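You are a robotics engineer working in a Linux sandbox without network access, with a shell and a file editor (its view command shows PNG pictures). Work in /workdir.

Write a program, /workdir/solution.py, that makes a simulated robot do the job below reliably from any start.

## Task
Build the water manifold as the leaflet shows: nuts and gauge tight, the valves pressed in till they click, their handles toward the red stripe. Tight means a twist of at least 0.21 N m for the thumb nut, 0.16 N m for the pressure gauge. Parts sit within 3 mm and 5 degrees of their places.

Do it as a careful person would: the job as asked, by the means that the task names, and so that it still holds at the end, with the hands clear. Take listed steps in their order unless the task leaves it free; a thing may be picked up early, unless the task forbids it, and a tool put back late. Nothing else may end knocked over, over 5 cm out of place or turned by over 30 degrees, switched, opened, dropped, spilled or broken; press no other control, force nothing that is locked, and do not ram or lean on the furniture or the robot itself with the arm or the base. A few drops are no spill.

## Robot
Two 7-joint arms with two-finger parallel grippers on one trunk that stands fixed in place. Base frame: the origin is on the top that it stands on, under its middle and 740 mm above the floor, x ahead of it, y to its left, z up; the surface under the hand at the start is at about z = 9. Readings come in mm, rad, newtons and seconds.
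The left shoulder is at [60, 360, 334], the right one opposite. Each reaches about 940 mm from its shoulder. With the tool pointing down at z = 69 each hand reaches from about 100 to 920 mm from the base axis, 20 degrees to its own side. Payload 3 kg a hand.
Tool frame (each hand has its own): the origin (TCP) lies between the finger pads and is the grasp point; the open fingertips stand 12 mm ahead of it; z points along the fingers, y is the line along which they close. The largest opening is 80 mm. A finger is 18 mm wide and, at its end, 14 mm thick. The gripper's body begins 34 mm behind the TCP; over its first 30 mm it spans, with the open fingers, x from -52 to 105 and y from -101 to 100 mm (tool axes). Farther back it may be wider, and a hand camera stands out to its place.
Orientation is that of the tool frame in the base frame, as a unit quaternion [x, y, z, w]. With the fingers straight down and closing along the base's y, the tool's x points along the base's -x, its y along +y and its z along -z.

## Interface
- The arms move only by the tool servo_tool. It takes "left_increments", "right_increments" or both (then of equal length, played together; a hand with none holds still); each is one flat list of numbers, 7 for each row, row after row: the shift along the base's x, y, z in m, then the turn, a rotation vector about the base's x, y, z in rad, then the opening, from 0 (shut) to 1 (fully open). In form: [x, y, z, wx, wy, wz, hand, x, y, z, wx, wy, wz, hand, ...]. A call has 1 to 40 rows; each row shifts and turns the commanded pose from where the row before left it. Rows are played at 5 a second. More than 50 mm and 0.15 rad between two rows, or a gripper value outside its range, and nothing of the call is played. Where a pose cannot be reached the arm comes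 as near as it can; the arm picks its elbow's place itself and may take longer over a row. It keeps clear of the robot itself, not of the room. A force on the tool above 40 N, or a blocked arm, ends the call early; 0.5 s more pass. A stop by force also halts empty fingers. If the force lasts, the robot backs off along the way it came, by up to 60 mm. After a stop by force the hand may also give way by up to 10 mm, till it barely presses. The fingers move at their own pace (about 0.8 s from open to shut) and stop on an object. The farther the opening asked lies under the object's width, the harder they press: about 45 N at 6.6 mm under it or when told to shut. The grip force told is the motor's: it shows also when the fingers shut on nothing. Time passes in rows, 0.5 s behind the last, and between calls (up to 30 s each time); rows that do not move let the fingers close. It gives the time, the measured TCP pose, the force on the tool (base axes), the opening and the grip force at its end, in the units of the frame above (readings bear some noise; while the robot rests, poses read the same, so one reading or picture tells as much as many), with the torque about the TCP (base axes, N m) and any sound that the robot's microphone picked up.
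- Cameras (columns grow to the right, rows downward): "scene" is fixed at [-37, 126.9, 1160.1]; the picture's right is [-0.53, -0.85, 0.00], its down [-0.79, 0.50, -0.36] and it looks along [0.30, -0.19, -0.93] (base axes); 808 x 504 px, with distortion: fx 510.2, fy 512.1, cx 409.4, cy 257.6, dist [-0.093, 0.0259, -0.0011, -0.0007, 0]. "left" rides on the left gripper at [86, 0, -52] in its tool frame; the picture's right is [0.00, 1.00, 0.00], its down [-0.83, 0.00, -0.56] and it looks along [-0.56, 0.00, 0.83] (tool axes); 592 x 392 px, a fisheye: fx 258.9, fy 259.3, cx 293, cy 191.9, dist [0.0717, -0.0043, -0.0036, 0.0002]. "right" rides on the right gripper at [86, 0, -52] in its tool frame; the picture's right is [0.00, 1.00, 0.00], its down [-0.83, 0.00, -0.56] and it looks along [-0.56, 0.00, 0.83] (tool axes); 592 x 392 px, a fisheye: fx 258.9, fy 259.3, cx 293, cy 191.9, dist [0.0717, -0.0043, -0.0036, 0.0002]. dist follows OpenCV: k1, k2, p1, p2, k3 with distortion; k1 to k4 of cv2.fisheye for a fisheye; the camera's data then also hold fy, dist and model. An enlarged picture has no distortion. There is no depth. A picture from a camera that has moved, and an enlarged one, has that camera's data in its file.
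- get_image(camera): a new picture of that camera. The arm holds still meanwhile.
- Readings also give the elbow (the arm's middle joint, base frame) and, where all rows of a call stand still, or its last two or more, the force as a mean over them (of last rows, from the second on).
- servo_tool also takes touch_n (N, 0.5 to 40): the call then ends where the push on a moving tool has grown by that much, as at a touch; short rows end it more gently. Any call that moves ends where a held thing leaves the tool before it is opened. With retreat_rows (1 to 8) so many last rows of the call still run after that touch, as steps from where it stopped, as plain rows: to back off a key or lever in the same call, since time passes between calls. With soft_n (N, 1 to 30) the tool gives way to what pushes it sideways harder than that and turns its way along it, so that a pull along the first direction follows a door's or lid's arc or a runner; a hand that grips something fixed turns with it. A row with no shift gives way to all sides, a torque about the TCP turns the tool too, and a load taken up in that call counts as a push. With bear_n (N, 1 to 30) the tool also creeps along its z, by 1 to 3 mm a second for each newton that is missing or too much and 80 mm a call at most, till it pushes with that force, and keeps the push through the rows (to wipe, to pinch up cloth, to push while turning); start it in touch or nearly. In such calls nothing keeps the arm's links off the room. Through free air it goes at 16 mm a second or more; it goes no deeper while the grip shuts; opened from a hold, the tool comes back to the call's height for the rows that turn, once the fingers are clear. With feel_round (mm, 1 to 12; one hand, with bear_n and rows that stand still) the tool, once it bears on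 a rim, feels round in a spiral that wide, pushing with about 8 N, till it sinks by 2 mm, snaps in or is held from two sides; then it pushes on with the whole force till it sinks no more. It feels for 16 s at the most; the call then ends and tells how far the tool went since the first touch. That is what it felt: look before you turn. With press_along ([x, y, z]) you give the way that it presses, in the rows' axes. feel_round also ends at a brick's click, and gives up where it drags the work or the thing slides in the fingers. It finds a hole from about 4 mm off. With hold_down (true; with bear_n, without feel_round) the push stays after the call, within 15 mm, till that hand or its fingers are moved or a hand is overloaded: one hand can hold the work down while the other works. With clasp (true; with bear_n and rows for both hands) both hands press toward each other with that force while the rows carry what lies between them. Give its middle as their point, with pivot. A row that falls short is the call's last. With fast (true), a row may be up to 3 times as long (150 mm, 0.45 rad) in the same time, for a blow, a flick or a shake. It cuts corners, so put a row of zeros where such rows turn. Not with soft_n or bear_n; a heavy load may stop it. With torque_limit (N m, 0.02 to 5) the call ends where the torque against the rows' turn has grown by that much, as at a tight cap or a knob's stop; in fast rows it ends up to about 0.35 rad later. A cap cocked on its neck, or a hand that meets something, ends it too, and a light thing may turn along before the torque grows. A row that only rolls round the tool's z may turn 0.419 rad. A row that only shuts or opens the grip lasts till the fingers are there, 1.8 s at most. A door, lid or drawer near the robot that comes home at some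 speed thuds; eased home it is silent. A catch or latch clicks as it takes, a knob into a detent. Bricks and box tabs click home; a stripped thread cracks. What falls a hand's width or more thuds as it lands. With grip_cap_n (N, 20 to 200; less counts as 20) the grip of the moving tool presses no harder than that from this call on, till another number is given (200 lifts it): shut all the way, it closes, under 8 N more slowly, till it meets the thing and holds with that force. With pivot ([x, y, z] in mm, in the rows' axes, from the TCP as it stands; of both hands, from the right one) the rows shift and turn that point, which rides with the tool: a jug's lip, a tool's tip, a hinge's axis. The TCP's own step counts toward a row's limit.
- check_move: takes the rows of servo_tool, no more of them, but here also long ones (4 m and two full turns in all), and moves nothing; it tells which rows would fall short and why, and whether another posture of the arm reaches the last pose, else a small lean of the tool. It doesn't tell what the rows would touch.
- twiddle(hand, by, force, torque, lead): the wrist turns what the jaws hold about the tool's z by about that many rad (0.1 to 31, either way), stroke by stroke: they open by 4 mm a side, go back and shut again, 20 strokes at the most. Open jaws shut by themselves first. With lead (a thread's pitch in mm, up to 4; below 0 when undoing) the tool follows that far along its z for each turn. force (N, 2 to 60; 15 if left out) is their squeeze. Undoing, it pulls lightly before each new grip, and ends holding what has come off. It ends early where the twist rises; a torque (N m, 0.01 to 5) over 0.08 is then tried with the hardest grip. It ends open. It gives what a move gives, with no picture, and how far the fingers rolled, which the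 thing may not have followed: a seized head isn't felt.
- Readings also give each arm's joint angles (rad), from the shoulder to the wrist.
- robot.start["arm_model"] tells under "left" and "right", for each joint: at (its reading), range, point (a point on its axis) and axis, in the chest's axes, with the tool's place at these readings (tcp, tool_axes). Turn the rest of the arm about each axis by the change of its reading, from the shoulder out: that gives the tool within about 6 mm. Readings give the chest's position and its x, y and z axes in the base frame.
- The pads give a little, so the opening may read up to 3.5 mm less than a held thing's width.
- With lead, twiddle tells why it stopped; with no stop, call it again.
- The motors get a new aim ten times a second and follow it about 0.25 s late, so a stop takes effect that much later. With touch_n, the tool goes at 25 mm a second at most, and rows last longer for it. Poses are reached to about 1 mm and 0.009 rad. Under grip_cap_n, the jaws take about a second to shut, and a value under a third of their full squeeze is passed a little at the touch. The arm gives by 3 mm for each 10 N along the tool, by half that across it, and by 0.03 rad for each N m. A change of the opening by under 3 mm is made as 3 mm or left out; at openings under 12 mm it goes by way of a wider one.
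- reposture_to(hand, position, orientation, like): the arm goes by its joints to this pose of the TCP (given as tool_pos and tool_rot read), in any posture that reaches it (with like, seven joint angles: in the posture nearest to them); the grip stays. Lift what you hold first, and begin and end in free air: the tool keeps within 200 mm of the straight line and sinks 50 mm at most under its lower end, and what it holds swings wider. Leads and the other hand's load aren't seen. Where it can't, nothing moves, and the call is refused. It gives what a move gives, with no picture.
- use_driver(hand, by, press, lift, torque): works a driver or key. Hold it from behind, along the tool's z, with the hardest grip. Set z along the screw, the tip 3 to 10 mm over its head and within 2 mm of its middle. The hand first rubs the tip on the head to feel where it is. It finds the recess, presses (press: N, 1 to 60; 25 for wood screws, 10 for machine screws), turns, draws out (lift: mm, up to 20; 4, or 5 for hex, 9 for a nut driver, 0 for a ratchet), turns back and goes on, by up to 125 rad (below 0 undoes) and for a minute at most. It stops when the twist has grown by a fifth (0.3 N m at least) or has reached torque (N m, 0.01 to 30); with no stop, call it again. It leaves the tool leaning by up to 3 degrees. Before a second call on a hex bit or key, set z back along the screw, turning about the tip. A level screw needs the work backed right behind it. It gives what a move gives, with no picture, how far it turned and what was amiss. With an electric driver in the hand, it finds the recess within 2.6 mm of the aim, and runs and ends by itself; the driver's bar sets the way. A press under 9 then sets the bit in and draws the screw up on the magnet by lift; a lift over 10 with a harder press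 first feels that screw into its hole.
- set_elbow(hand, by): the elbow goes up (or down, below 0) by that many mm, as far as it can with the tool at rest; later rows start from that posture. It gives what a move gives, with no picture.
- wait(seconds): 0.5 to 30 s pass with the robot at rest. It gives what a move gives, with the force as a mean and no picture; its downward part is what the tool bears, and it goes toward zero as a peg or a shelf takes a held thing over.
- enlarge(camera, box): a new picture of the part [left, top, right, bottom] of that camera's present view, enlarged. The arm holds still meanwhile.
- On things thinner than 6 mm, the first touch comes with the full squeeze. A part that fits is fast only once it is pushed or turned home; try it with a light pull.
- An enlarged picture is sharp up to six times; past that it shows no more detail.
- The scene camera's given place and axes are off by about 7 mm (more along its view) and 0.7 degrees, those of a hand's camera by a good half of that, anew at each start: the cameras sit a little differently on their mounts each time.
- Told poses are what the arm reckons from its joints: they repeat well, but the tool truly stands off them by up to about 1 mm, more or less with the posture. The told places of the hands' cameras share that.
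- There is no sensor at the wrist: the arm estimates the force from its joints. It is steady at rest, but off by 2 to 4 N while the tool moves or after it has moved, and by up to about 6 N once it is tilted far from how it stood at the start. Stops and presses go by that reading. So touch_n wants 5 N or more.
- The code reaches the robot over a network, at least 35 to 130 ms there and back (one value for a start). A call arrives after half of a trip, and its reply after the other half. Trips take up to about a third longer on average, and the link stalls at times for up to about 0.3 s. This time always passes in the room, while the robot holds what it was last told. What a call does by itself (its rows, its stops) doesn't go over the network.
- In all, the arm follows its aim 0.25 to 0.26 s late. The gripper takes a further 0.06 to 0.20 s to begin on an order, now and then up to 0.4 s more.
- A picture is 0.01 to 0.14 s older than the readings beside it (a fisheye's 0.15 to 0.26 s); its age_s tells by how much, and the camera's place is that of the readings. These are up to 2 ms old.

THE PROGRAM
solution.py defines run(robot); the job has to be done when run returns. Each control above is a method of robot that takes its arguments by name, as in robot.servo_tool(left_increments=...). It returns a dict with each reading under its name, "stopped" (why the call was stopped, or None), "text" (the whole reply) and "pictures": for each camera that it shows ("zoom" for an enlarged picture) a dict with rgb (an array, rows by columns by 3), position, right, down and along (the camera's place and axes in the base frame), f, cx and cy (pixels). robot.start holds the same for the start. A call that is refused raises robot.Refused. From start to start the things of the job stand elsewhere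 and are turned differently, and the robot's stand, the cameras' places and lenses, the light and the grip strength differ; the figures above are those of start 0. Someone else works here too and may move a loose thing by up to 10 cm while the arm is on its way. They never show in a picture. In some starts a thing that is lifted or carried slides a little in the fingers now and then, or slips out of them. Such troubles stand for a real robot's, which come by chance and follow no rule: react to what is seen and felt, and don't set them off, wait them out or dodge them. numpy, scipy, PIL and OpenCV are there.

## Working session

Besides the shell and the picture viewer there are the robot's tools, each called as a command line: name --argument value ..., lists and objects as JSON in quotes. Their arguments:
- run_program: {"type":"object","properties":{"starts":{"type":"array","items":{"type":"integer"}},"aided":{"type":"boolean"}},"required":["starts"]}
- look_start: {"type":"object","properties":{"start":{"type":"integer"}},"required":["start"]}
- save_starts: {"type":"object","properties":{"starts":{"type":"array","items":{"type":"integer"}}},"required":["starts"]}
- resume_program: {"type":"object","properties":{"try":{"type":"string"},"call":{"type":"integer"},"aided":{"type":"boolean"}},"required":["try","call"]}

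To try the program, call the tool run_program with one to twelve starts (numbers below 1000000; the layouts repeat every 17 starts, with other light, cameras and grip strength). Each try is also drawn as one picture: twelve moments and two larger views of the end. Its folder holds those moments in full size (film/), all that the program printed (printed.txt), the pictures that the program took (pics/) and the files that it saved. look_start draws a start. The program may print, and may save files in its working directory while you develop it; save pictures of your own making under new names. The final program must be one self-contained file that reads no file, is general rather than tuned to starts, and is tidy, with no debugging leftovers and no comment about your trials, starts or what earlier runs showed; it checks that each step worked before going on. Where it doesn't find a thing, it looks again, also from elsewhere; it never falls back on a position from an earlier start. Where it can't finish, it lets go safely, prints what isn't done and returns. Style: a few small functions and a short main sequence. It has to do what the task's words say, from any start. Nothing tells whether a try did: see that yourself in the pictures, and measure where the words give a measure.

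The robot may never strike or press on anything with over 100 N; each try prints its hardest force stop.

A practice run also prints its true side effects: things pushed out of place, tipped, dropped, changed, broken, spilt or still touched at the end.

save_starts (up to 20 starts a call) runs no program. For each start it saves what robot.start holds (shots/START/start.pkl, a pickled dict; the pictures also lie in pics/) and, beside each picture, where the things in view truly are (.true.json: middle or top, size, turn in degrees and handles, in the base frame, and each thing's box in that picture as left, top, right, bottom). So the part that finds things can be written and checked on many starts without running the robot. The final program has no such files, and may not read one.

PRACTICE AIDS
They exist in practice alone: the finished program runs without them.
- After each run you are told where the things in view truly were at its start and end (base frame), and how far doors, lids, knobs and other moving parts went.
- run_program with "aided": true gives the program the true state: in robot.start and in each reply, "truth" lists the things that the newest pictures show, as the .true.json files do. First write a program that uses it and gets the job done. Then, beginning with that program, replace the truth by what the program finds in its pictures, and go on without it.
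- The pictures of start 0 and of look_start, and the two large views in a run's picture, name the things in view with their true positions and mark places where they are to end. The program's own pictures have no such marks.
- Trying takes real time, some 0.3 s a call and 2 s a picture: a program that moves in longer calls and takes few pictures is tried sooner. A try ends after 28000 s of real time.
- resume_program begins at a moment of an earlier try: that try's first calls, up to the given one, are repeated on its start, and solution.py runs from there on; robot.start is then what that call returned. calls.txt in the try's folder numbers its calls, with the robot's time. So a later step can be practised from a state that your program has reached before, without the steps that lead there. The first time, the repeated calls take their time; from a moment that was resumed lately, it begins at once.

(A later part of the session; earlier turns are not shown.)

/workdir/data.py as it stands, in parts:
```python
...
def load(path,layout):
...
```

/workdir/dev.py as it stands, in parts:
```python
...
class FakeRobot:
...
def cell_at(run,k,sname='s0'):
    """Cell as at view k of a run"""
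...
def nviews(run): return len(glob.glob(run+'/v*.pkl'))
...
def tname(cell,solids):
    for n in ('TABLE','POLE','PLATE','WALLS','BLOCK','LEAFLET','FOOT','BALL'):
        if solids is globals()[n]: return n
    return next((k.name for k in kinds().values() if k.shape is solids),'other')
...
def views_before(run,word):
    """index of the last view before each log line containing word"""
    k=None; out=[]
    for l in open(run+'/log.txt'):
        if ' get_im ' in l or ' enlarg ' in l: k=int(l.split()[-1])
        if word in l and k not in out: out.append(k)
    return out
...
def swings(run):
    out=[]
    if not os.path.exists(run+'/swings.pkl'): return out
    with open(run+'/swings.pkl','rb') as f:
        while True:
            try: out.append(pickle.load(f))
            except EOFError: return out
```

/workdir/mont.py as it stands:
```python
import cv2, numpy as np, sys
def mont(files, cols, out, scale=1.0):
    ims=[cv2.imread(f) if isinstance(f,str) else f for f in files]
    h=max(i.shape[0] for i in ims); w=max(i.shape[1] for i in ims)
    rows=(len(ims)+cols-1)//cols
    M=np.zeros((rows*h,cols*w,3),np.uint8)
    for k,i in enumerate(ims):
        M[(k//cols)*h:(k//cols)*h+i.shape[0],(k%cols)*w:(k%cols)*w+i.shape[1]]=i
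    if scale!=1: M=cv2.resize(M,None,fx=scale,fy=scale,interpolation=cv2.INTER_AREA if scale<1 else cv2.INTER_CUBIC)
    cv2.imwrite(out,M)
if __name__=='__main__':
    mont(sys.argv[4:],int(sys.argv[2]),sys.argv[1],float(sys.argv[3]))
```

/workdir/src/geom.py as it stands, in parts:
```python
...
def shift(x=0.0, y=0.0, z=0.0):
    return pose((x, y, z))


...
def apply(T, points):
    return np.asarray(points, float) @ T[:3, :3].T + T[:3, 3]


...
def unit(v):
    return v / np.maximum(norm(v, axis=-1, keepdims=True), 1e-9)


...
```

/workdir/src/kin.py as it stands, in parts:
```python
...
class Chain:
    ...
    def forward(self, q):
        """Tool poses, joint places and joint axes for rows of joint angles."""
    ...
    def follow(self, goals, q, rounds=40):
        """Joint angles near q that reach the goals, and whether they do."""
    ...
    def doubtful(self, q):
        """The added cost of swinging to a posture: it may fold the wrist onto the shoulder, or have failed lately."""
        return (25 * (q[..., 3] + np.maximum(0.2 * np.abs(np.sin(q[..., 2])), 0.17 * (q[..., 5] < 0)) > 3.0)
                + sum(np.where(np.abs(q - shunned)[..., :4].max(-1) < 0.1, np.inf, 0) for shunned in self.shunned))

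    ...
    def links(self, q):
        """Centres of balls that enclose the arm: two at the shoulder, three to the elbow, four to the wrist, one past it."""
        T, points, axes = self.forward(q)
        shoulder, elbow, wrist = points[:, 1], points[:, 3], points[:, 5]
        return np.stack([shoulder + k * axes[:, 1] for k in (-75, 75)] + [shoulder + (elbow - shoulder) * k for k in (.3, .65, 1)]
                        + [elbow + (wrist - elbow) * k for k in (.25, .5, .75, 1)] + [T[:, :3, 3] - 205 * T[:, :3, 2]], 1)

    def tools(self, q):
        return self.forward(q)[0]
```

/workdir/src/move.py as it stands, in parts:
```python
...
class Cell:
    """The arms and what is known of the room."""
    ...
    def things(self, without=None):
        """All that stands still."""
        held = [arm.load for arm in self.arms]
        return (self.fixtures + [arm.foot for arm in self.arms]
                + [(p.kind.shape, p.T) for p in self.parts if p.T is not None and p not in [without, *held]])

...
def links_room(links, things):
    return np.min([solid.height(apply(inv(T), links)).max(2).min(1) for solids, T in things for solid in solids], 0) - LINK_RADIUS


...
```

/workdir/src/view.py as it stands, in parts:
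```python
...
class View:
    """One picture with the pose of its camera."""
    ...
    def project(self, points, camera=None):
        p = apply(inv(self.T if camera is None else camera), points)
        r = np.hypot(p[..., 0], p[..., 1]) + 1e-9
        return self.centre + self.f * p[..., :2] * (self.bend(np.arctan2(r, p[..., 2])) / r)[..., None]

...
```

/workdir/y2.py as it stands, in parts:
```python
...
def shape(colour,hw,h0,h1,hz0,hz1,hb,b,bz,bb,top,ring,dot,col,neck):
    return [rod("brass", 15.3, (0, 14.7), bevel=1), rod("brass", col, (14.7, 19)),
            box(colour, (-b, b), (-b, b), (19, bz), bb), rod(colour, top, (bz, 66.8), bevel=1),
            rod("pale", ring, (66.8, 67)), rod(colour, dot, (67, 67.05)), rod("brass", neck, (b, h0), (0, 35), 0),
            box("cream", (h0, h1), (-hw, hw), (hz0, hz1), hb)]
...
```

View /workdir/runs/034_start96/film.png

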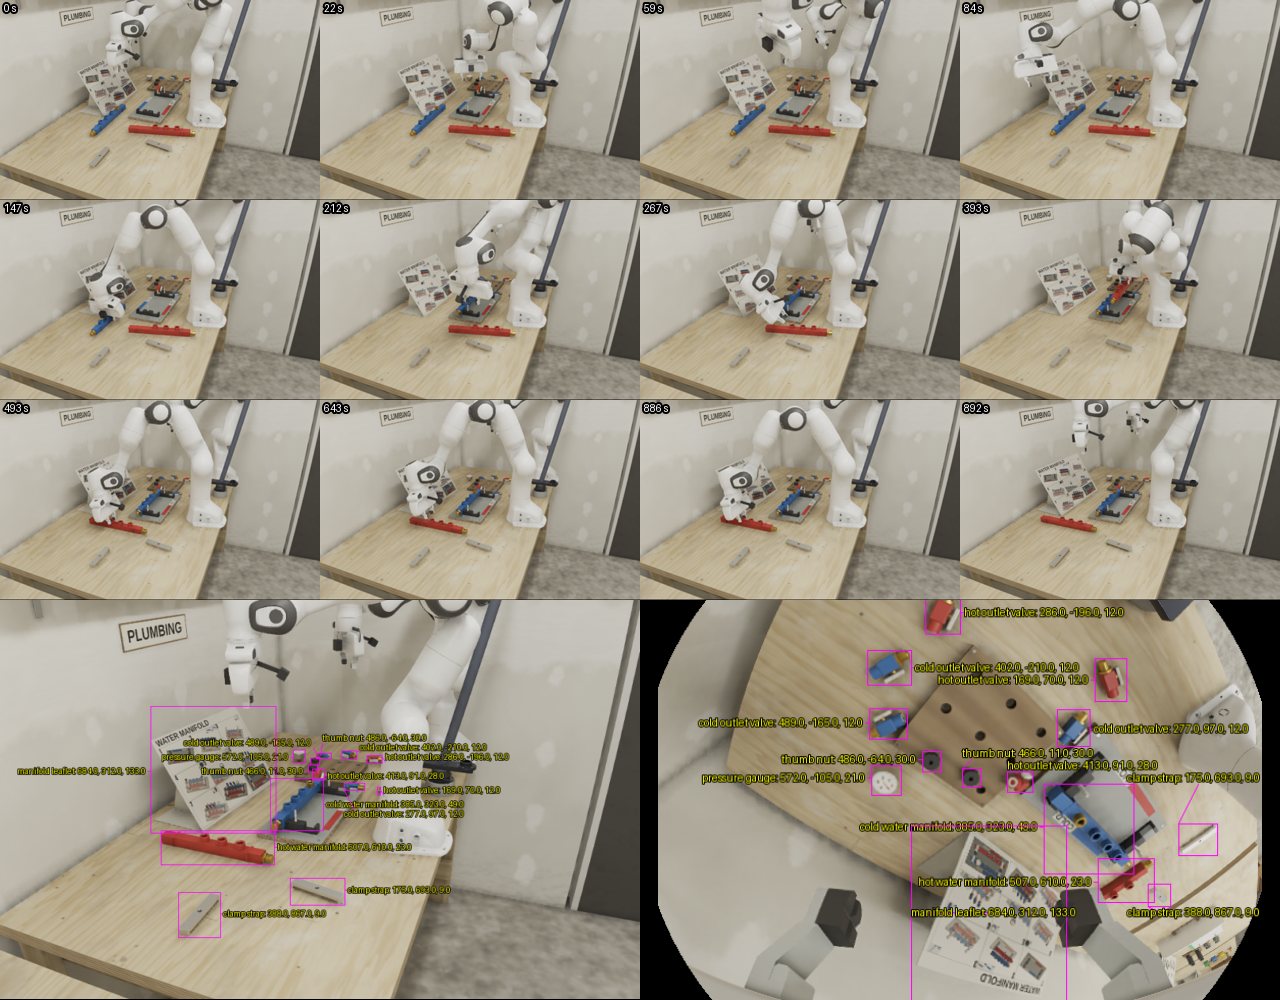

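```bash
cd /workdir && cat dev.py | head -120; cat src/shapes.py
```

```text
import pickle,sys,glob,json,os
for f in ['geom','shapes','view','see','kin','arm','move','find','plan','work','main']:
    if os.path.exists(f'/workdir/src/{f}.py'): exec(compile(open(f'/workdir/src/{f}.py').read(),f,'exec'))
from mont import mont
np.set_printoptions(precision=2,suppress=True,linewidth=160)
def ortho(view,T,xs,ys,res,grid=10):
    """rectified on plane z=0 of T; picture: x up, y left"""
    gx=np.arange(xs[1],xs[0],-res); gy=np.arange(ys[1],ys[0],-res)
    P=np.stack(np.broadcast_arrays(gx[:,None],gy[None,:],0.),-1)
    im=view.sample(view.rgb,view.project(apply(T,P)))[...,::-1].copy()
    if grid:
        o=im.copy()
        for x in np.arange(np.ceil(xs[0]/grid)*grid,xs[1],grid):
            r=int(round((xs[1]-x)/res)); cv2.line(o,(0,r),(im.shape[1],r),(0,255,0),1); cv2.putText(im,'%d'%x,(0,r),0,.35,(0,0,0))
        for y in np.arange(np.ceil(ys[0]/grid)*grid,ys[1],grid):
            c=int(round((ys[1]-y)/res)); cv2.line(o,(c,0),(c,im.shape[0]),(0,255,0),1); cv2.putText(im,'%d'%y,(c-8,10),0,.3,(0,0,0))
        im=cv2.addWeighted(im,.8,o,.2,0)
    return im
def draw(view,things,others=(),step=1.5,scale=1,im=None):
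    if im is None: im=cv2.resize(view.rgb[...,::-1].copy(),None,fx=scale,fy=scale,interpolation=cv2.INTER_CUBIC)
    for k,(shape,T) in enumerate(things):
        p,o,c=visible_outline(view,shape,T,[t for j,t in enumerate(things) if j!=k]+list(others),step)
        if len(p):
            for u in (view.project(apply(T,p))+.5)*scale-.5: cv2.circle(im,(int(u[0]*16),int(u[1]*16)),12,(0,255,0),-1,cv2.LINE_AA,4)
    return im
def loadpic(f):
    p=json.load(open(f[:-4]+'.json')); p['rgb']=cv2.imread(f)[...,::-1].copy(); return p
def note(*a): print("  #",*a)
def err(*a): return ""
def lastrun(s): return sorted(glob.glob(f'/workdir/runs/*_start{s}'))[-1]
_CELLS={}
class FakeRobot:
    class Refused(Exception):pass
    def __init__(s,st): s.start=st
def lv(run,k):
    """view k of a run, with .robot, .d (logged state), .things"""
    d=pickle.load(open(f'{run}/v{k:03d}.pkl','rb')); s=int(run.split('start')[-1])%17
    if s not in _CELLS: _CELLS[s]=Cell(FakeRobot(pickle.load(open(f'/workdir/shots/{s}/start.pkl','rb'))))
    cell=_CELLS[s]; v=View(d['pic'],d['mount']); v.tool=d['tool']; v.d=d
    v.robot=[(hand_shape(round(d['gap']))[:3],d['tool'])]
    for a,q,g in zip(cell.arms,d['q'],d['gaps']):
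        v.robot+=[(BALL,pose(p)) for p in a.chain.links(q[None])[0][:(7 if a.name==d['h'] else 10)]]
        if a.name!=d['h']: v.robot.append((hand_shape(round(g)),a.chain.forward(q[None])[0][0]))
    v.fixed=[(TABLE,np.eye(4)),(POLE,np.eye(4))]+[a.foot for a in cell.arms]+([(PLATE,d['plate']),(WALLS,d['plate'])] if d['plate'] is not None else [])
    v.parts=[(kinds()[n].shape,T) for n,T,p in d['parts'] if T is not None]
    return v
def wire(v,things,im=None,col=(0,255,0),step=2):
    im=v.rgb[...,::-1].copy() if im is None else np.ascontiguousarray(im)
    for solids,T in things:
        for s in solids:
            p,_=s.outline(apply(inv(T),v.T[:3,3]),step)
            for u in v.project(apply(T,p)):
                if abs(u).max()<2000: cv2.circle(im,(int(u[0]+.5),int(u[1]+.5)),0,col,-1)
    return im
def edgepic(v,shape,T,others=(),reach=1.5,step=2,im=None):
    if im is None: im=v.rgb[...,::-1].copy()
    e=find_edges(v,shape,T,list(others)+v.robot,reach,step)
    for p,w,m in zip(v.project(apply(T,e[0])),e[3],misfit(v,e,T)):
        cv2.circle(im,(int(p[0]*16),int(p[1]*16)),10,(0,255,0) if w>.5 and abs(m)<reach/2 else (255,0,255),-1,cv2.LINE_AA,4)
    return im
def cell_at(run,k,sname='s0'):
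    """Cell as at view k of a run"""
    S=pickle.load(open(f'{run}/s0.pkl','rb')); d=pickle.load(open(f'{run}/v{k:03d}.pkl','rb'))
    cell=Cell(FakeRobot(S['start'])); cell.plate=Part(Looks(PLATE,6),d['plate']); cell.unseen.clear()
    cell.fixtures+=[(PLATE,cell.plate.T),(WALLS,cell.plate.T),(BLOCK,S['fix'][0]),(LEAFLET,S['fix'][1])]
    for n,T,pl in d['parts']:
        cell.parts.append(Part(kinds()[n],T)); cell.parts[-1].step=pl; cell.parts[-1].tries=1
    for a,q,g,m in zip(cell.arms,d['q'],d['gaps'],S['arms']):
        setq(a,q,g); a.mount=m[0]
        if a.name==d['h'] and d['load']:
            c=[p for p in cell.parts if p.kind.name==d['load'] and not p.step]
            a.load=c[0] if len(c)==1 else cell.parts[d['li']] if 'li' in d else c[0]; a.hold=d['hold']; a.width=g
    return cell
def setq(a,q,g=None):
    T=a.chain.forward(np.array(q)[None])[0][0]
    a.readings.update({a.name+'_joint angles':list(q),a.name+'_tool_pos':list(T[:3,3]),a.name+'_tool_rot':list(Rotation.from_matrix(T[:3,:3]).as_quat())})
    if g is not None: a.readings[a.name+'_finger_gap']=g
def nviews(run): return len(glob.glob(run+'/v*.pkl'))
def goals_of(cell,step):
    base=next((p for p in cell.parts if p.kind.name==step.base),cell.plate)
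    return base.T@step.seat@kinds()[step.name].turns
def tname(cell,solids):
    for n in ('TABLE','POLE','PLATE','WALLS','BLOCK','LEAFLET','FOOT','BALL'):
        if solids is globals()[n]: return n
    return next((k.name for k in kinds().values() if k.shape is solids),'other')
def why(cell,shape,T,things,lim=4):
    out=[]
    for solids,U in things:
        for i,a in enumerate(shape):
            for j,b in enumerate(solids):
                g=gaps([a],T,[([b],U)])[0]
                if g<lim: out.append(f'h{i}-{tname(cell,solids)}{j}:{g:.1f}')
    return ' '.join(out)
def views_before(run,word):
    """index of the last view before each log line containing word"""
    k=None; out=[]
    for l in open(run+'/log.txt'):
        if ' get_im ' in l or ' enlarg ' in l: k=int(l.split()[-1])
        if word in l and k not in out: out.append(k)
    return out
LOGH=[]
def swings(run):
    out=[]
    if not os.path.exists(run+'/swings.pkl'): return out
    with open(run+'/swings.pkl','rb') as f:
        while True:
            try: out.append(pickle.load(f))
            except EOFError: return out


def gaps(shape, poses, things, far=60.0):
    """The room (mm, at most far) between a shape at each of its poses and the things."""
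    poses = np.asarray(poses).reshape(-1, 4, 4)
    room, centres, radii = np.full(len(poses), float(far)), np.array([a.centre for a in shape]), [a.radius for a in shape]
    for solids, T in things:
        M = inv(T) @ poses
        places = centres @ M[:, :3, :3].swapaxes(1, 2) + M[:, None, :3, 3]
        for b in solids:
            close = b.height(places).max(-1) - radii < room[:, None]
            for k in np.flatnonzero(close.any(0)):
                a, near = shape[k], close[:, k]
                R, t = M[near, :3, :3], M[near, None, :3, 3]
                split = np.maximum(b.height(a.points @ R.swapaxes(1, 2) + t).min(1).max(1),
                                   a.height((b.points - t) @ R).min(1).max(1))
                room[near] = np.minimum(room[near], split)
    return room


@functools.cache
def hand_shape(gap, back=0):
    """Fingers, body, camera and wrist in the tool frame, with the space they pass as they draw back that far."""
    profile = [(9, 0, 12), (9, 14, 12), (9, 14, -2), (11, 0, -34), (11, 27, -34)]
    shape = [Solid(None, [(sx * x, sy * (gap / 2 + y), z) for x, y, z in profile for sx in (1, -1)]) for sy in (1, -1)]
    shape += [mirrored([(17, 98, -34), (21, 102, -42), (24, 102, -160), (44, 20, -160)], (1, -1)),
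              mirrored([(20, 15, -104), (70, 15, -62), (92, 15, -48), (103, 15, -48), (114, 15, -72), (94, 15, -90)]),
              box(None, (-53, -20), (-19, 19), (-100, -45), 1), rod(None, 100, (-260, -108), sides=12)]
    return [Solid(None, np.vstack([solid.points, solid.points - back * Z])) for solid in shape]


def bar_shape(colour):
    shape = [box(colour, (-14.6, 14.6), (-160, 159.5), (0.2, 29.7), 0.6),
             rod("brass", 26.2, (159.5, 167.5), (15, 0), 1), rod("brass", 20.6, (167.5, 185.2), (15, 0), 1, 0.7)]
    shape += [box(colour, (-18.5, 18.5), (y - 3, y + 3), (0.2, 30.8), 0.4) for y in (-118.7, 118.7)]
    for y in PORTS:
        shape += [rod(colour, 28, (29.7, 45), (0, y), bevel=0.5), rod("bore", 15.9, (44.9, 45.05), (0, y))]
    if colour == "blue":
        shape += [rod("brass", 24.6, (29.7, 45.3), (0, GAUGE_PORT), bevel=0.5),
                  rod("bore", 12.2, (45.2, 45.35), (0, GAUGE_PORT))]
    return shape


def valve_shape(colour):
    return [rod("brass", 15.3, (0, 14.7), bevel=1), rod("brass", 24.8, (14.7, 19)),
            box(colour, (-11.7, 11.7), (-11.7, 11.7), (19, 50.5), 1.2), rod(colour, 21.6, (50.5, 66.8), bevel=1),
            rod("pale", 18.7, (66.8, 67)), rod(colour, 10, (67, 67.05)), rod("brass", 8.5, (11.7, 18), (0, 35), 0),
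            box("cream", (17.8, 24), (-6, 6), (19.7, 54.6), 1.3)]


def plate_shape():
    """x runs from the red stripe to the blue one, y toward the inlets."""
    shape = [box("grey", (-103, 103), (-190, 190), (0, 18)),
             box("blue", (70.2, 91.8), (-19.8, 109.8), (18, 18.1)), box("red", (-91.8, -70.2), (-19.8, 109.8), (18, 18.1))]
    for y in STUDS:
        span = (y - 11.8, y + 11.8)
        shape += [box("dark", x, span, (18, top), 0.6) for x, top in
                  [((-69.8, 69.8), 26.2), ((-29.1, 29.1), 43.7), ((61, 69.7), 43.7), ((-69.7, -61), 43.7)]]
        shape.append(rod("pale", 8.2, (43.7, 79.5), (0, y), bevel=1))
    return shape


LENS = [Solid(None, [(86, y, -52) for y in (-15, 15)] + [(x, y, z) for x, z in ((80, -26), (60, -42)) for y in (-20, 20)])]
STUDS, PORTS, GAUGE_PORT = (135.0, -135.0), (91.8, 35.8, -20.2), -83.3
PLATE = plate_shape()
STRAP = [box("pale", (-67.8, 67.8), (-12, 12), (16.8, 16.9)), box("pale", (-61.8, 61.8), (-12, 12), (8.8, 8.9)),
         box("steel", (-67.8, 67.8), (-12, 12), (8.9, 16.8)), rod("bore", 9.4, (8.75, 16.95)),
         box("steel", (61.8, 67.8), (-12, 12), (0, 8.9)), box("steel", (-67.8, -61.8), (-12, 12), (0, 8.9))]
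NUT = [rod("brass", 17, (0, 7)), rod("dark", 31.3, (7, 18.9), bevel=0.3)]
GAUGE = [rod("brass", 11.5, (0, 8)), rod("brass", 20, (8, 19.5)), rod("pale", 49, (19.5, 19.6)),
         rod("chrome", 50, (19.6, 41.7)), rod("pale", 49.4, (41.7, 41.8))]
BLOCK = [box("brown", (-108, 108), (-108, 108), (0, 20))]
LEAFLET = [Solid("print", [(x, y, z) for x, z in [(0, 0), (134, 265), (193, 0)] for y in (-210, 210)])]
TABLE = [box("wood", (-2000, 2000), (-2000, 2000), (-100, 0))]
WALLS = [box(None, (480, 900), (-2000, 2000), (0, 1500)), box(None, (-1000, 900), (-1200, -800), (0, 1500)),
         box(None, (140, 900), (-2000, 2000), (730, 1500)), box(None, (-1000, 900), (-2000, 2000), (940, 1500)),
         box(None, (-1000, 900), (-1200, -745), (0, 3)), box(None, (-1000, 900), (745, 2000), (0, 3))]
POLE = [rod(None, 104, (0, 90), sides=12), box(None, (-120, 72), (-36, 36), (90, 122)),
        box(None, (-200, 25), (-45, 45), (122, 1200))]
FOOT = [Solid(None, np.vstack([rod(None, 148, (0, 20), sides=16).points, rod(None, 120, (20, 140), sides=16).points])),
        mirrored([(-155, 70, 0), (-155, 70, 90), (-15, 96, 0), (-15, 96, 25), (-60, 96, 25), (0, 60, 140)]),
        rod(None, 120, (140, 390), sides=16)]
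```

```bash
cd /workdir && export OMP_NUM_THREADS=1 OPENBLAS_NUM_THREADS=1 && cat > a_.py <<'EOF'
from dev import *
run='runs/034_start96'
last=None
for k in range(nviews(run)):
    d=pickle.load(open(f'{run}/v{k:03d}.pkl','rb'))
    for t in d['truth'] or []:
        if 'leaflet' in t['name'] and (t['centre'],t['yaw'])!=last:
            last=(t['centre'],t['yaw']); print(k,last)
ks=views_before(run,'# pick red bar'); print(ks)
cell=cell_at(run,ks[2]-1)
for s in swings(run):
    if 135<s['n']<250 and s['arm']=='left':
        a=cell.arms[0]; print(s['n'],s['ok'],s['q1'],a.chain.tools(s['q1'][None])[0][:3,3].round(), a.chain.doubtful(s['q1']),s['load'])
s=[s for s in swings(run) if s['n']==145][0]
a=cell.arms[0]; T=a.chain.tools(s['q1'][None]); q,_=a.chain.follow(shift(z=-141)@T,s['q1'][None],16); L=a.chain.links(q); print(q,L.round())
for th in cell.things(): print(tname(cell,th[0]),links_room(L[:,2:],[th]).round(),end=' ')
EOF
python3 a_.py; grep " get_im\| enlarg" runs/034_start96/log.txt | awk '$1>135 && $1<160 {print $1,$NF}' | tr '\n' ';'
```

```text
1 ([672.0, 323.0, 133.0], -91.0)
35 ([684.0, 312.0, 133.0], -94.0)
[26, 31, 36, 46, 50, 54]
137 True [ 0.21 -0.35 -0.02  2.74 -0.66  1.64 -0.17] [300. 445. 265.] 0 red bar
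138 True [ 0.81 -0.42 -0.11  2.88 -0.63  1.33 -0.48] [294. 290. 208.] 0 red bar
144 True [ 0.19 -0.14 -0.55  2.27 -0.1   1.71 -0.18] [372. 497. 304.] 0 red bar
145 True [-0.31  0.76 -0.18  1.37 -0.26  1.81 -0.45] [539. 670. 182.] 0 red bar
149 True [-0.35  0.36 -0.2   1.79 -0.11  1.33 -0.45] [537. 672. 241.] 0 None
152 True [-0.79  0.29  0.02  1.95  0.16  1.01 -2.3 ] [494. 757. 225.] 0 None
156 True [-0.39  0.54 -0.15  1.9  -0.07  0.93 -0.48] [553. 670. 101.] 0 None
167 True [ 0.12 -0.21 -0.36  2.22 -0.55  1.22 -0.43] [503. 559. 368.] 0 red bar
168 True [ 1.32 -1.19 -0.98  2.99 -1.03  1.52 -0.36] [294. 290. 209.] 25 red bar
179 True [ 1.33 -1.19 -0.98  2.98 -1.03  1.53 -0.36] [294. 289. 209.] 25 red bar
190 True [ 1.34 -1.19 -0.98  2.98 -1.03  1.53 -0.36] [294. 289. 209.] 25 red bar
201 True [ 0.36 -0.43 -0.55  2.53 -0.41  1.22 -0.47] [420. 468. 291.] 0 red bar
202 True [-0.22  0.17 -0.29  2.24 -0.1   0.99 -0.45] [480. 610. 185.] 0 red bar
206 True [-0.15  0.04 -0.27  2.25 -0.32  1.12 -0.72] [473. 596. 241.] 0 None
209 True [-0.39 -0.32 -0.02  2.76 -0.24  0.62  1.08] [422. 527. 225.] 0 None
213 True [-0.43  0.41 -0.06  2.21 -0.14  0.76 -0.38] [495. 610.  78.] 0 None
224 True [ 0.18 -0.36 -0.56  2.42 -0.22  1.09 -0.29] [457. 534. 320.] 0 red bar
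225 True [ 0.88 -0.94 -0.92  2.39 -0.4   0.99 -0.3 ] [509. 425. 451.] 0 red bar
226 True [ 1.16 -1.16 -1.05  2.69 -0.8   1.35 -0.28] [396. 331. 286.] 0 red bar
227 True [ 1.29 -1.26 -1.11  2.84 -1.    1.52 -0.28] [338. 308. 227.] 25 red bar
228 False [ 1.47 -1.42 -1.19  2.99 -1.24  1.73 -0.24] [293. 289. 185.] 25 red bar
227 False [ 1.47 -1.42 -1.19  2.99 -1.24  1.73 -0.24] [293. 289. 185.] 25 red bar
226 False [ 1.47 -1.42 -1.19  2.99 -1.24  1.73 -0.24] [293. 289. 185.] 25 red bar
229 True [ 0.65 -0.64 -0.53  2.84 -1.18  1.65 -0.43] [344. 498. 294.] 0 red bar
230 True [-0.55  0.25  0.61  2.85 -1.08  1.79 -0.33] [231. 526. 176.] 0 red bar
231 True [-1.15  0.4   1.04  2.69 -1.42  2.09 -0.73] [310. 591. 218.] 0 red bar
232 True [-1.51  0.8   1.64  2.69 -1.07  2.2  -0.59] [286. 476. 212.] 0 red bar
233 True [-1.65  1.05  1.87  2.8  -0.96  1.86 -0.36] [282. 366. 184.] 0 red bar
234 True [-2.18  1.34  2.04  2.2  -1.21  1.42 -0.68] [481. 671. 407.] 0 red bar
235 True [-1.58  1.62  2.09  2.4  -1.66  1.26 -0.62] [589. 360. 441.] 0 red bar
236 True [-1.74  1.39  2.1   2.7  -1.43  1.34 -0.39] [473. 300. 335.] 0 red bar
237 True [-1.74  1.45  2.14  2.86 -1.43  1.55 -0.28] [411. 295. 293.] 25 red bar
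238 False [-1.71  1.53  2.17  3.   -1.43  1.78 -0.16] [354. 305. 259.] 25 red bar
237 False [-1.71  1.53  2.17  3.   -1.43  1.78 -0.16] [354. 305. 259.] 25 red bar
236 False [-1.71  1.53  2.17  3.   -1.43  1.78 -0.16] [354. 305. 259.] 25 red bar
239 True [-1.87  1.54  2.23  2.92 -1.35  1.88 -0.05] [364. 380. 286.] 25 red bar
240 True [-1.98  1.64  2.33  2.97 -1.28  2.23  0.17] [297. 458. 290.] 25 red bar
239 True [-1.98  1.64  2.33  2.97 -1.28  2.23  0.17] [297. 458. 290.] 25 red bar
241 False [-1.85  1.51  2.14  2.98 -1.25  1.95 -0.04] [313. 370. 235.] 25 red bar
241 False [-1.67  1.42  1.95  2.99 -1.24  1.73 -0.24] [293. 289. 186.] 25 red bar
242 True [-1.78  0.67  1.87  2.42 -0.91  2.16  0.07] [343. 505. 298.] 0 red bar
243 True [-1.2   0.24  0.82  2.25 -0.84  1.84  0.01] [333. 640. 252.] 0 red bar
244 True [-0.54  0.2   0.04  2.26 -0.17  0.92 -0.38] [479. 610. 161.] 0 red bar
248 True [-0.35  0.13 -0.14  2.11 -0.14  1.25 -0.36] [477. 613. 240.] 0 None
[[-0.35  1.   -0.14  1.32 -0.24  1.63 -0.39]] [[[ 86. 290. 334.]
  [ 34. 430. 334.]
  [146. 395. 365.]
  [247. 436. 400.]
  [348. 477. 436.]
  [422. 517. 386.]
  [497. 557. 336.]
  [571. 597. 286.]
  [646. 637. 236.]
  [696. 670. 172.]]]
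TABLE [104.] POLE [282.] BALL [1130.] PLATE [150.] WALLS [53.] BLOCK [277.] LEAFLET [35.] FOOT [-35.] FOOT [631.] red bar [73.] blue bar [189.] red valve [526.] red valve [293.] red valve [387.] blue valve [449.] blue valve [292.] blue valve [487.] strap [251.] strap [168.] gauge [529.] nut [400.] nut [476.] 137 33;141 34;152 35;155 36;
```

```bash
cd /workdir && export OMP_NUM_THREADS=1 OPENBLAS_NUM_THREADS=1 && cat > a_.py <<'EOF'
from dev import *
run='runs/034_start96'
cell=cell_at(run,34); a=cell.arms[0]
print(cell.fixtures[-1][1], apply(cell.fixtures[-1][1],LEAFLET[0].points))
for s in swings(run):
  if s['n'] in(144,145,149):
    for q in (s['q0'],s['q2']):
        L=a.chain.links(q[None]); print(s['n'],q,L[0,[4,8]].round().tolist(),links_room(L[:,2:],[cell.fixtures[-1]]), a.chain.forward(q[None])[2][0,5])
print(a.chain.axis, a.chain.point)
EOF
python3 a_.py; ls runs/034_start96/film
```

```text
[[  1.     0.01   0.   575.92]
 [ -0.01   1.     0.   324.06]
 [ -0.    -0.     1.     0.06]
 [  0.     0.     0.     1.  ]] [[573.07 114.08   0.19]
 [578.76 534.04  -0.07]
 [707.36 112.42 265.04]
 [713.05 532.38 264.78]
 [766.05 111.46  -0.03]
 [771.74 531.43  -0.29]]
144 [ 0.79 -0.69 -0.02  2.7  -0.55  1.72 -0.7 ] [[-36.0, 458.0, 631.0], [237.0, 190.0, 542.0]] [403.71] [0.76 0.46 0.46]
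144 [ 0.18 -0.14 -0.54  2.27 -0.1   1.71 -0.18] [[92.0, 397.0, 657.0], [440.0, 515.0, 518.0]] [208.03] [-0.29  0.96  0.01]
145 [ 0.18 -0.14 -0.54  2.27 -0.1   1.71 -0.18] [[92.0, 397.0, 657.0], [440.0, 515.0, 518.0]] [208.03] [-0.29  0.96  0.01]
145 [-0.31  0.76 -0.18  1.37 -0.26  1.81 -0.46] [[319.0, 459.0, 507.0], [646.0, 632.0, 375.0]] [42.46] [-0.28  0.9   0.34]
149 [-0.32  1.1  -0.16  1.03 -0.21  1.82 -0.43] [[358.0, 473.0, 404.0], [693.0, 633.0, 274.0]] [31.85] [-0.26  0.91  0.31]
149 [-0.38  0.36 -0.16  1.79 -0.13  1.33 -0.45] [[228.0, 442.0, 602.0], [541.0, 633.0, 463.0]] [98.48] [-0.44  0.88  0.16]
[[ 0.    0.   -1.  ]
 [-0.3   0.95  0.  ]
 [ 0.31  0.1  -0.94]
 [-0.3   0.96  0.  ]
 [-0.78 -0.24  0.57]
 [-0.3   0.96  0.  ]
 [-0.   -0.    1.  ]] [[ 60.07 359.99 334.2 ]
 [ 60.07 359.99 334.2 ]
 [-39.43 328.91 632.6 ]
 [ 35.07 351.99 659.8 ]
 [380.79 459.12 507.5 ]
 [380.79 459.12 507.5 ]
 [464.9  485.21 400.5 ]]
00_0s.png
01_22s.png
02_59s.png
03_84s.png
04_147s.png
05_212s.png
06_267s.png
07_393s.png
08_493s.png
09_643s.png
10_886s.png
11_892s.png
```

```bash
cd /workdir && export OMP_NUM_THREADS=1 OPENBLAS_NUM_THREADS=1 && cat > a_.py <<'EOF'
from dev import *
ims=[]
for s in range(17):
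    st=pickle.load(open(f'shots/{s}/start.pkl','rb')); cell=Cell(FakeRobot(st)); v=View(st['pictures']['scene'])
    for a in cell.arms:
        T,p,ax=a.chain.forward(a.q[None]); w=p[0,5]; u=v.project(w[None])[0]; d=norm(w-v.T[:3,3])
        side=abs(unit(w-v.T[:3,3])@ax[0,5])
        H,W=v.rgb.shape[:2]
        if 70<u[0]<W-70 and 70<u[1]<H-70 and side<.5:
            im=v.rgb[...,::-1].copy()
            for c,col in [(c,(0,255,0)) for c in a.chain.links(a.q[None])[0]]+[(w-65*ax[0,5],(0,0,255))]:
                uu=v.project(c[None])[0]; r=norm(v.project((c+68*unit(np.cross(c-v.T[:3,3],Z)))[None])[0]-uu)
                if abs(uu).max()<2000 and r<500: cv2.circle(im,(int(uu[0]),int(uu[1])),int(r),col,1)
            r=int(260*v.project((w+unit(np.cross(w-v.T[:3,3],Z)))[None]).__sub__(u).__abs__().max())
            im=cv2.copyMakeBorder(im,r,r,r,r,0); x,y=u.astype(int)
            ims.append(cv2.resize(im[y:y+2*r,x:x+2*r],(330,330))); print(s,a.name,round(d))
ims=ims[:8]; ims+= [ims[0]*0]*(-len(ims)%4)
cv2.imwrite('o.png',np.vstack([np.hstack(ims[i:i+4]) for i in range(0,len(ims),4)]))
EOF
python3 a_.py | tr '\n' ';'
```

```text
0 left 885;5 left 839;5 right 792;8 left 801;9 left 743;13 right 740;14 left 745;
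```

View /workdir/o.png

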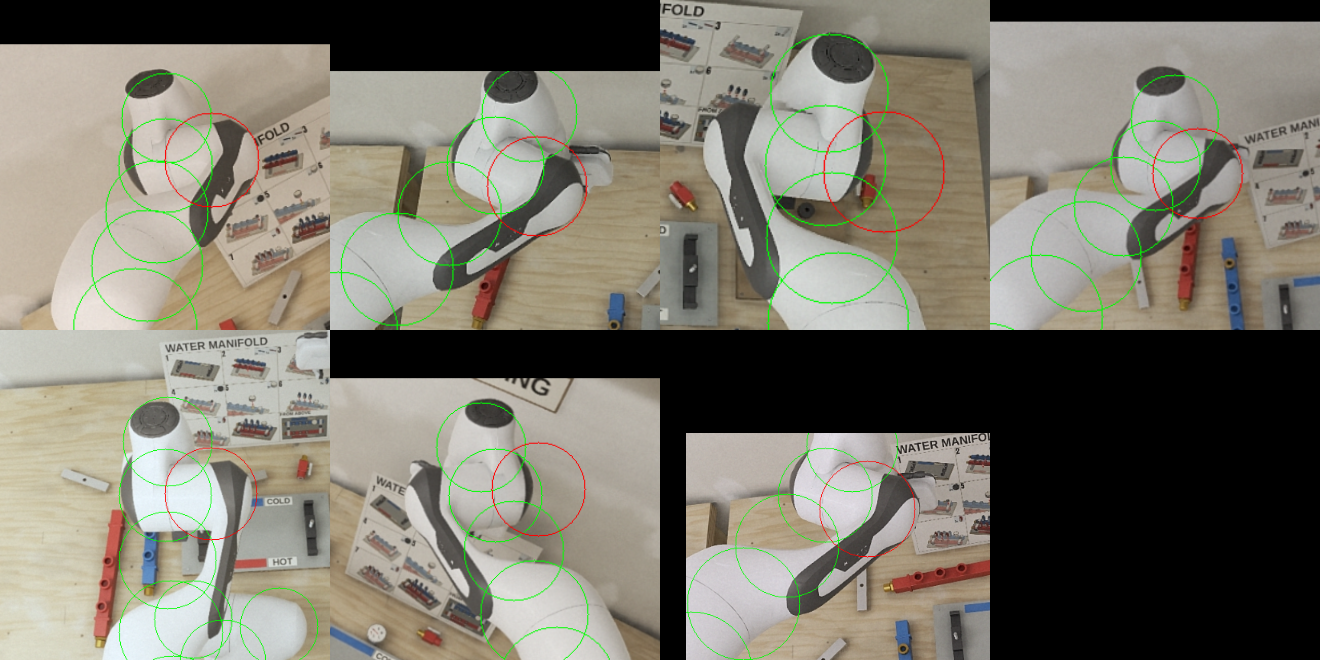

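```bash
cd /workdir && export OMP_NUM_THREADS=1 OPENBLAS_NUM_THREADS=1 && cat > a_.py <<'EOF'
from dev import *
cell=cell_at('runs/034_start96',34)
for run in sorted(glob.glob('runs/029_*')+glob.glob('runs/030_*')+glob.glob('runs/034_*')):
    if run.endswith('034_start96'): continue
    for s in swings(run):
        a=cell.arms[s['arm']=='right']
        if a.chain.doubtful(s['q1'])>0 or not s['ok']: print(run[5:],s['n'],s['arm'],s['ok'],s['q1'],a.chain.tools(s['q1'][None])[0][:3,3].round(), a.chain.doubtful(s['q1']),s['load'])
EOF
python3 a_.py; grep -h "leant\|force stop\|above 40\|blocked" runs/03[04]_*/log.txt runs/029_*/log.txt | sed 's/  */ /g' | cut -c1-260; grep -n "TROUBLE no way" runs/034_start{94,103,107,111,114}/log.txt
```

```text
029_start69 129 left True [ 0.55 -0.62  0.14  2.97 -1.86 -0.02 -1.32] [278.  84. 257.] 25 None
029_start70 233 left False [ 0.13 -1.4   0.23  2.13 -0.39  2.31 -0.75] [ 57. 375. 635.] 0 None
029_start73 22 right True [ 0.13 -0.43 -0.2   2.99  0.19  0.4  -1.1 ] [ 408. -367.  194.] 25 None
029_start73 441 right False [-0.27  0.14  1.19  2.91  2.54 -0.22 -1.33] [ 202. -246.   77.] 25 None
029_start73 444 right False [ 1.54  0.12 -1.08  2.9  -2.6  -0.22  0.24] [ 202. -246.   77.] 25 None
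029_start73 447 right False [ 1.7   0.13 -1.24  2.9  -2.6  -0.24  0.24] [ 202. -246.   80.] 25 None
029_start73 453 right False [-0.4   0.13  1.34  2.91  2.56 -0.23 -1.33] [ 196. -244.   81.] 25 None
029_start73 469 right True [-0.02 -0.04  1.09  2.89  2.48 -0.25 -1.48] [ 238. -223.  105.] 25 None
029_start73 470 right False [-0.22  0.11  1.07  2.88  2.72 -0.23 -1.57] [ 202. -245.   81.] 25 None
029_start73 473 right False [ 1.78  0.15 -1.35  2.91 -2.5  -0.24  0.12] [ 202. -246.   81.] 25 None
029_start73 484 right False [-0.52  0.17  1.52  2.95  2.38 -0.25 -1.09] [ 197. -244.   81.] 25 None
029_start73 556 right True [ 0.06  0.02  1.11  2.83  2.22 -0.03 -1.19] [ 238. -125.   95.] 25 None
029_start73 557 right False [-0.19  0.13  1.07  2.89  2.62 -0.22 -1.45] [ 202. -246.   77.] 25 None
029_start73 558 right True [ 0.42  0.04  0.89  2.85  2.11 -0.04 -1.18] [ 203. -114.   86.] 25 None
029_start73 562 right False [ 1.6   0.12 -1.13  2.91 -2.59 -0.22  0.24] [ 196. -244.   77.] 25 None
029_start73 565 right False [-0.41  0.14  1.35  2.92  2.55 -0.23 -1.33] [ 196. -244.   81.] 25 None
029_start73 568 right False [-0.26  0.13  1.2   2.91  2.56 -0.22 -1.33] [ 196. -244.   77.] 25 None
029_start73 572 right False [ 1.76  0.12 -1.29  2.91 -2.59 -0.23  0.24] [ 196. -244.   81.] 25 None
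029_start76 584 right True [-0.66 -0.12  0.35  2.93  0.77  0.46 -0.17] [ 353. -454.  103.] 25 None
029_start76 593 right True [ 0.29  0.7  -1.37  2.88  1.38  1.32 -0.44] [ 183. -555.   56.] 25 None
029_start76 594 right True [ 0.45  0.9  -1.31  2.87  1.15  1.53 -0.48] [ 156. -489.   61.] 25 None
030_start83 283 right True [-0.67 -0.84  1.43  2.89  1.23  0.9  -1.93] [ 341. -225.  131.] 25 nut
030_start84 460 left False [-0.03 -0.04  0.55  2.67  1.03  0.63 -2.03] [398. 121. 150.] 0 blue valve
030_start85 639 left False [ 1.22  1.11  0.13  0.95  0.09  1.24 -2.28] [ 229. -373.   78.] 0 None
030_start85 643 left False [ 1.14  1.09  0.29  1.03 -0.05  1.2  -2.21] [ 218. -368.   78.] 0 None
030_start85 742 right False [ 0.1   0.41  0.46  2.22  1.47  0.93 -0.74] [468.  43. 168.] 0 None
030_start87 489 right False [ 0.15 -0.06 -0.34  2.43  1.16  0.7  -1.21] [ 582. -395.  263.] 0 blue valve
030_start87 488 right False [ 0.15 -0.06 -0.34  2.43  1.16  0.7  -1.21] [ 582. -395.  263.] 0 blue valve
030_start88 355 left False [ 0.97  0.79  0.1   1.19  0.09  0.99 -1.2 ] [ 441. -332.  237.] 0 None
030_start90 469 right False [-0.28  0.13  1.2   2.91  2.54 -0.22 -1.33] [ 201. -246.   77.] 25 None
030_start90 472 right False [ 1.55  0.12 -1.1   2.9  -2.6  -0.22  0.24] [ 201. -246.   77.] 25 None
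030_start90 474 right True [-0.36 -0.06  1.16  2.95  2.43 -0.35 -1.3 ] [ 254. -323.  116.] 25 None
030_start90 475 right False [-0.42  0.14  1.34  2.91  2.54 -0.24 -1.33] [ 201. -246.   81.] 25 None
030_start90 476 right True [ 0.09 -0.1   0.75  2.9   1.9  -0.28 -1.01] [ 350. -260.  146.] 25 None
030_start90 480 right False [ 1.71  0.12 -1.25  2.9  -2.6  -0.23  0.24] [ 201. -246.   81.] 25 None
030_start90 499 right False [-0.23  0.11  1.08  2.88  2.71 -0.23  1.56] [ 202. -246.   81.] 25 None
030_start90 505 right True [ 1.72  0.05 -1.21  2.84 -2.12 -0.24  0.13] [ 234. -144.  105.] 25 None
030_start90 506 right False [ 1.86  0.14 -1.41  2.93 -2.5  -0.24  0.12] [ 196. -244.   81.] 25 None
030_start90 511 right False [-0.48  0.15  1.45  2.93  2.46 -0.24 -1.21] [ 196. -244.   81.] 25 None
030_start90 526 right True [-0.06 -0.09  0.96  2.87  2.46 -0.34 -1.69] [ 276. -263.  129.] 25 None
030_start90 527 right False [-0.07  0.11  0.93  2.88  2.71 -0.21 -1.57] [ 202. -246.   77.] 25 None
030_start90 530 right False [ 1.43  0.11 -0.94  2.88 -2.7  -0.22  0.36] [ 202. -246.   77.] 25 None
030_start94 186 left False [-0.11 -0.06  0.03  2.19 -0.93  0.79 -1.78] [635. 475. 370.] 0 None
030_start94 191 right False [ 1.13  0.91  0.23  1.07 -0.2   1.18 -3.37] [295. 376. 186.] 0 red bar
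030_start96 530 left False [ 0.61  0.14  0.07  2.47  0.93  0.37 -2.16] [459.  42. 155.] 0 blue valve
030_start96 529 left False [ 0.61  0.14  0.07  2.47  0.93  0.37 -2.16] [459.  42. 155.] 0 blue valve
034_start101 603 right False [ 0.44 -1.    0.16  2.15  0.26  1.52 -1.54] [ 242. -142.  654.] 0 None
034_start101 625 left False [ 0.28  0.25  0.3   2.39  1.22  0.59 -2.43] [458.  39. 128.] 0 blue valve
034_start103 768 right False [ 0.43 -0.56  0.18  2.72  0.85  1.24  0.36] [270. -74. 311.] 0 None
034_start105 656 left True [ 0.8  -0.62  0.13  2.98  0.17  0.8  -0.02] [240. 124. 214.] 25 red valve
034_start107 528 right False [-0.27  0.14  1.19  2.91  2.54 -0.22 -1.33] [ 201. -246.   77.] 25 None
034_start107 532 right False [ 1.58  0.13 -1.12  2.9  -2.6  -0.22  0.24] [ 201. -246.   77.] 25 None
034_start107 535 right False [-0.41  0.14  1.33  2.91  2.54 -0.24 -1.33] [ 201. -246.   81.] 25 None
034_start107 537 right False [ 1.73  0.13 -1.27  2.9  -2.6  -0.24  0.24] [ 201. -246.   81.] 25 None
034_start107 553 right False [-0.2   0.12  1.08  2.89  2.62 -0.22 -1.45] [ 202. -246.   77.] 25 None
034_start107 557 right True [-0.28 -0.05  1.29  2.83  2.5  -0.21 -1.29] [ 261. -203.  109.] 25 None
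034_start107 558 right True [-0.3   0.05  1.39  2.86  2.49 -0.27 -1.22] [ 222. -210.   99.] 25 None
034_start107 559 right False [-0.5   0.16  1.45  2.93  2.43 -0.25 -1.21] [ 202. -246.   81.] 25 None
034_start107 564 right False [ 1.87  0.14 -1.42  2.93 -2.5  -0.24  0.12] [ 196. -244.   81.] 25 None
034_start107 639 right False [ 1.14 -1.08 -0.35  2.51 -2.02 -0.2  -0.08] [236. -81. 673.] 0 None
034_start107 643 right False [-0.28  0.13  1.2   2.91  2.54 -0.22 -1.33] [ 201. -246.   77.] 25 None
034_start107 644 right False [-0.41  0.13  1.36  2.92  2.56 -0.23 -1.33] [ 196. -244.   81.] 25 None
034_start107 647 right False [ 1.67  0.12 -1.19  2.91 -2.58 -0.22  0.24] [ 195. -244.   77.] 25 None
034_start107 650 right False [ 1.82  0.13 -1.34  2.91 -2.58 -0.23  0.24] [ 195. -244.   81.] 25 None
034_start110 696 right True [-0.31 -0.05  0.28  2.96  0.37  0.57  0.08] [ 311. -358.   74.] 25 None
034_start110 707 right True [ 0.45  0.89 -1.31  2.87  1.14  1.52 -0.48] [ 157. -489.   61.] 25 None
034_start111 735 right False [ 1.24  0.82  0.02  1.15 -0.38  1.33 -1.09] [349. 316. 211.] 0 None
034_start114 131 right False [ 0.21 -1.1   0.22  2.26 -0.24  1.88  0.03] [ 235. -307.  594.] 0 None
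034_start114 736 right False [ 1.28  0.86 -0.05  1.08 -0.32  1.37 -1.06] [350. 319. 210.] 0 None
034_start98 449 right False [ 0.9  -0.49 -0.08  2.33  0.72  1.52  0.24] [216.   1. 461.] 0 None
034_start99 700 right False [-0.13 -0.14  0.66  2.6   1.7   0.75 -2.44] [445. -62. 234.] 0 blue valve
143 322s/818 R servo_ {'touch_n': 20} d=[ 0.12 10.95 127.82] [ 221.8 -110.9 132.1] F [ 0.4 0. -2.2] gap 30.1 the right upper arm leant on something, up to 37 N | hardest press of base, trunk or arm so far: 34 N | stopped in row 14 (right hand): the arm was blo
132 293s/769 R repost [ 322.6 -220. 480.8] F [-1. 0. -0.9] gap 80.0 the right forearm leant on something, up to 114 N | hardest press of base, trunk or arm so far: 64 N | stopped (right hand): the arm was blocked (forearm on something outside); the commanded p
147 322s/777 L servo_ {'touch_n': 6} d=[ 0. 0. -146.53] [538.7 670.1 41.6] F [1.8 1.7 2.8] gap 29.4 the left forearm leant on something, up to 21 N | stopped in row 40 (left hand): the force on the tool changed by as much as was asked; the commanded pose now l
runs/034_start94/log.txt:117:  # TROUBLE no way was found
runs/034_start94/log.txt:119:  # TROUBLE no way was found
runs/034_start94/log.txt:121:  # TROUBLE no way was found
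runs/034_start103/log.txt:119:  # TROUBLE no way was found
runs/034_start103/log.txt:121:  # TROUBLE no way was found
runs/034_start103/log.txt:123:  # TROUBLE no way was found
runs/034_start107/log.txt:561:  # TROUBLE no way was found
runs/034_start107/log.txt:588:  # TROUBLE no way was found
runs/034_start107/log.txt:688:  # TROUBLE no way was found
runs/034_start111/log.txt:138:  # TROUBLE no way was found
runs/034_start111/log.txt:140:  # TROUBLE no way was found
runs/034_start114/log.txt:118:  # TROUBLE no way was found
runs/034_start114/log.txt:120:  # TROUBLE no way was found
runs/034_start114/log.txt:122:  # TROUBLE no way was found
```

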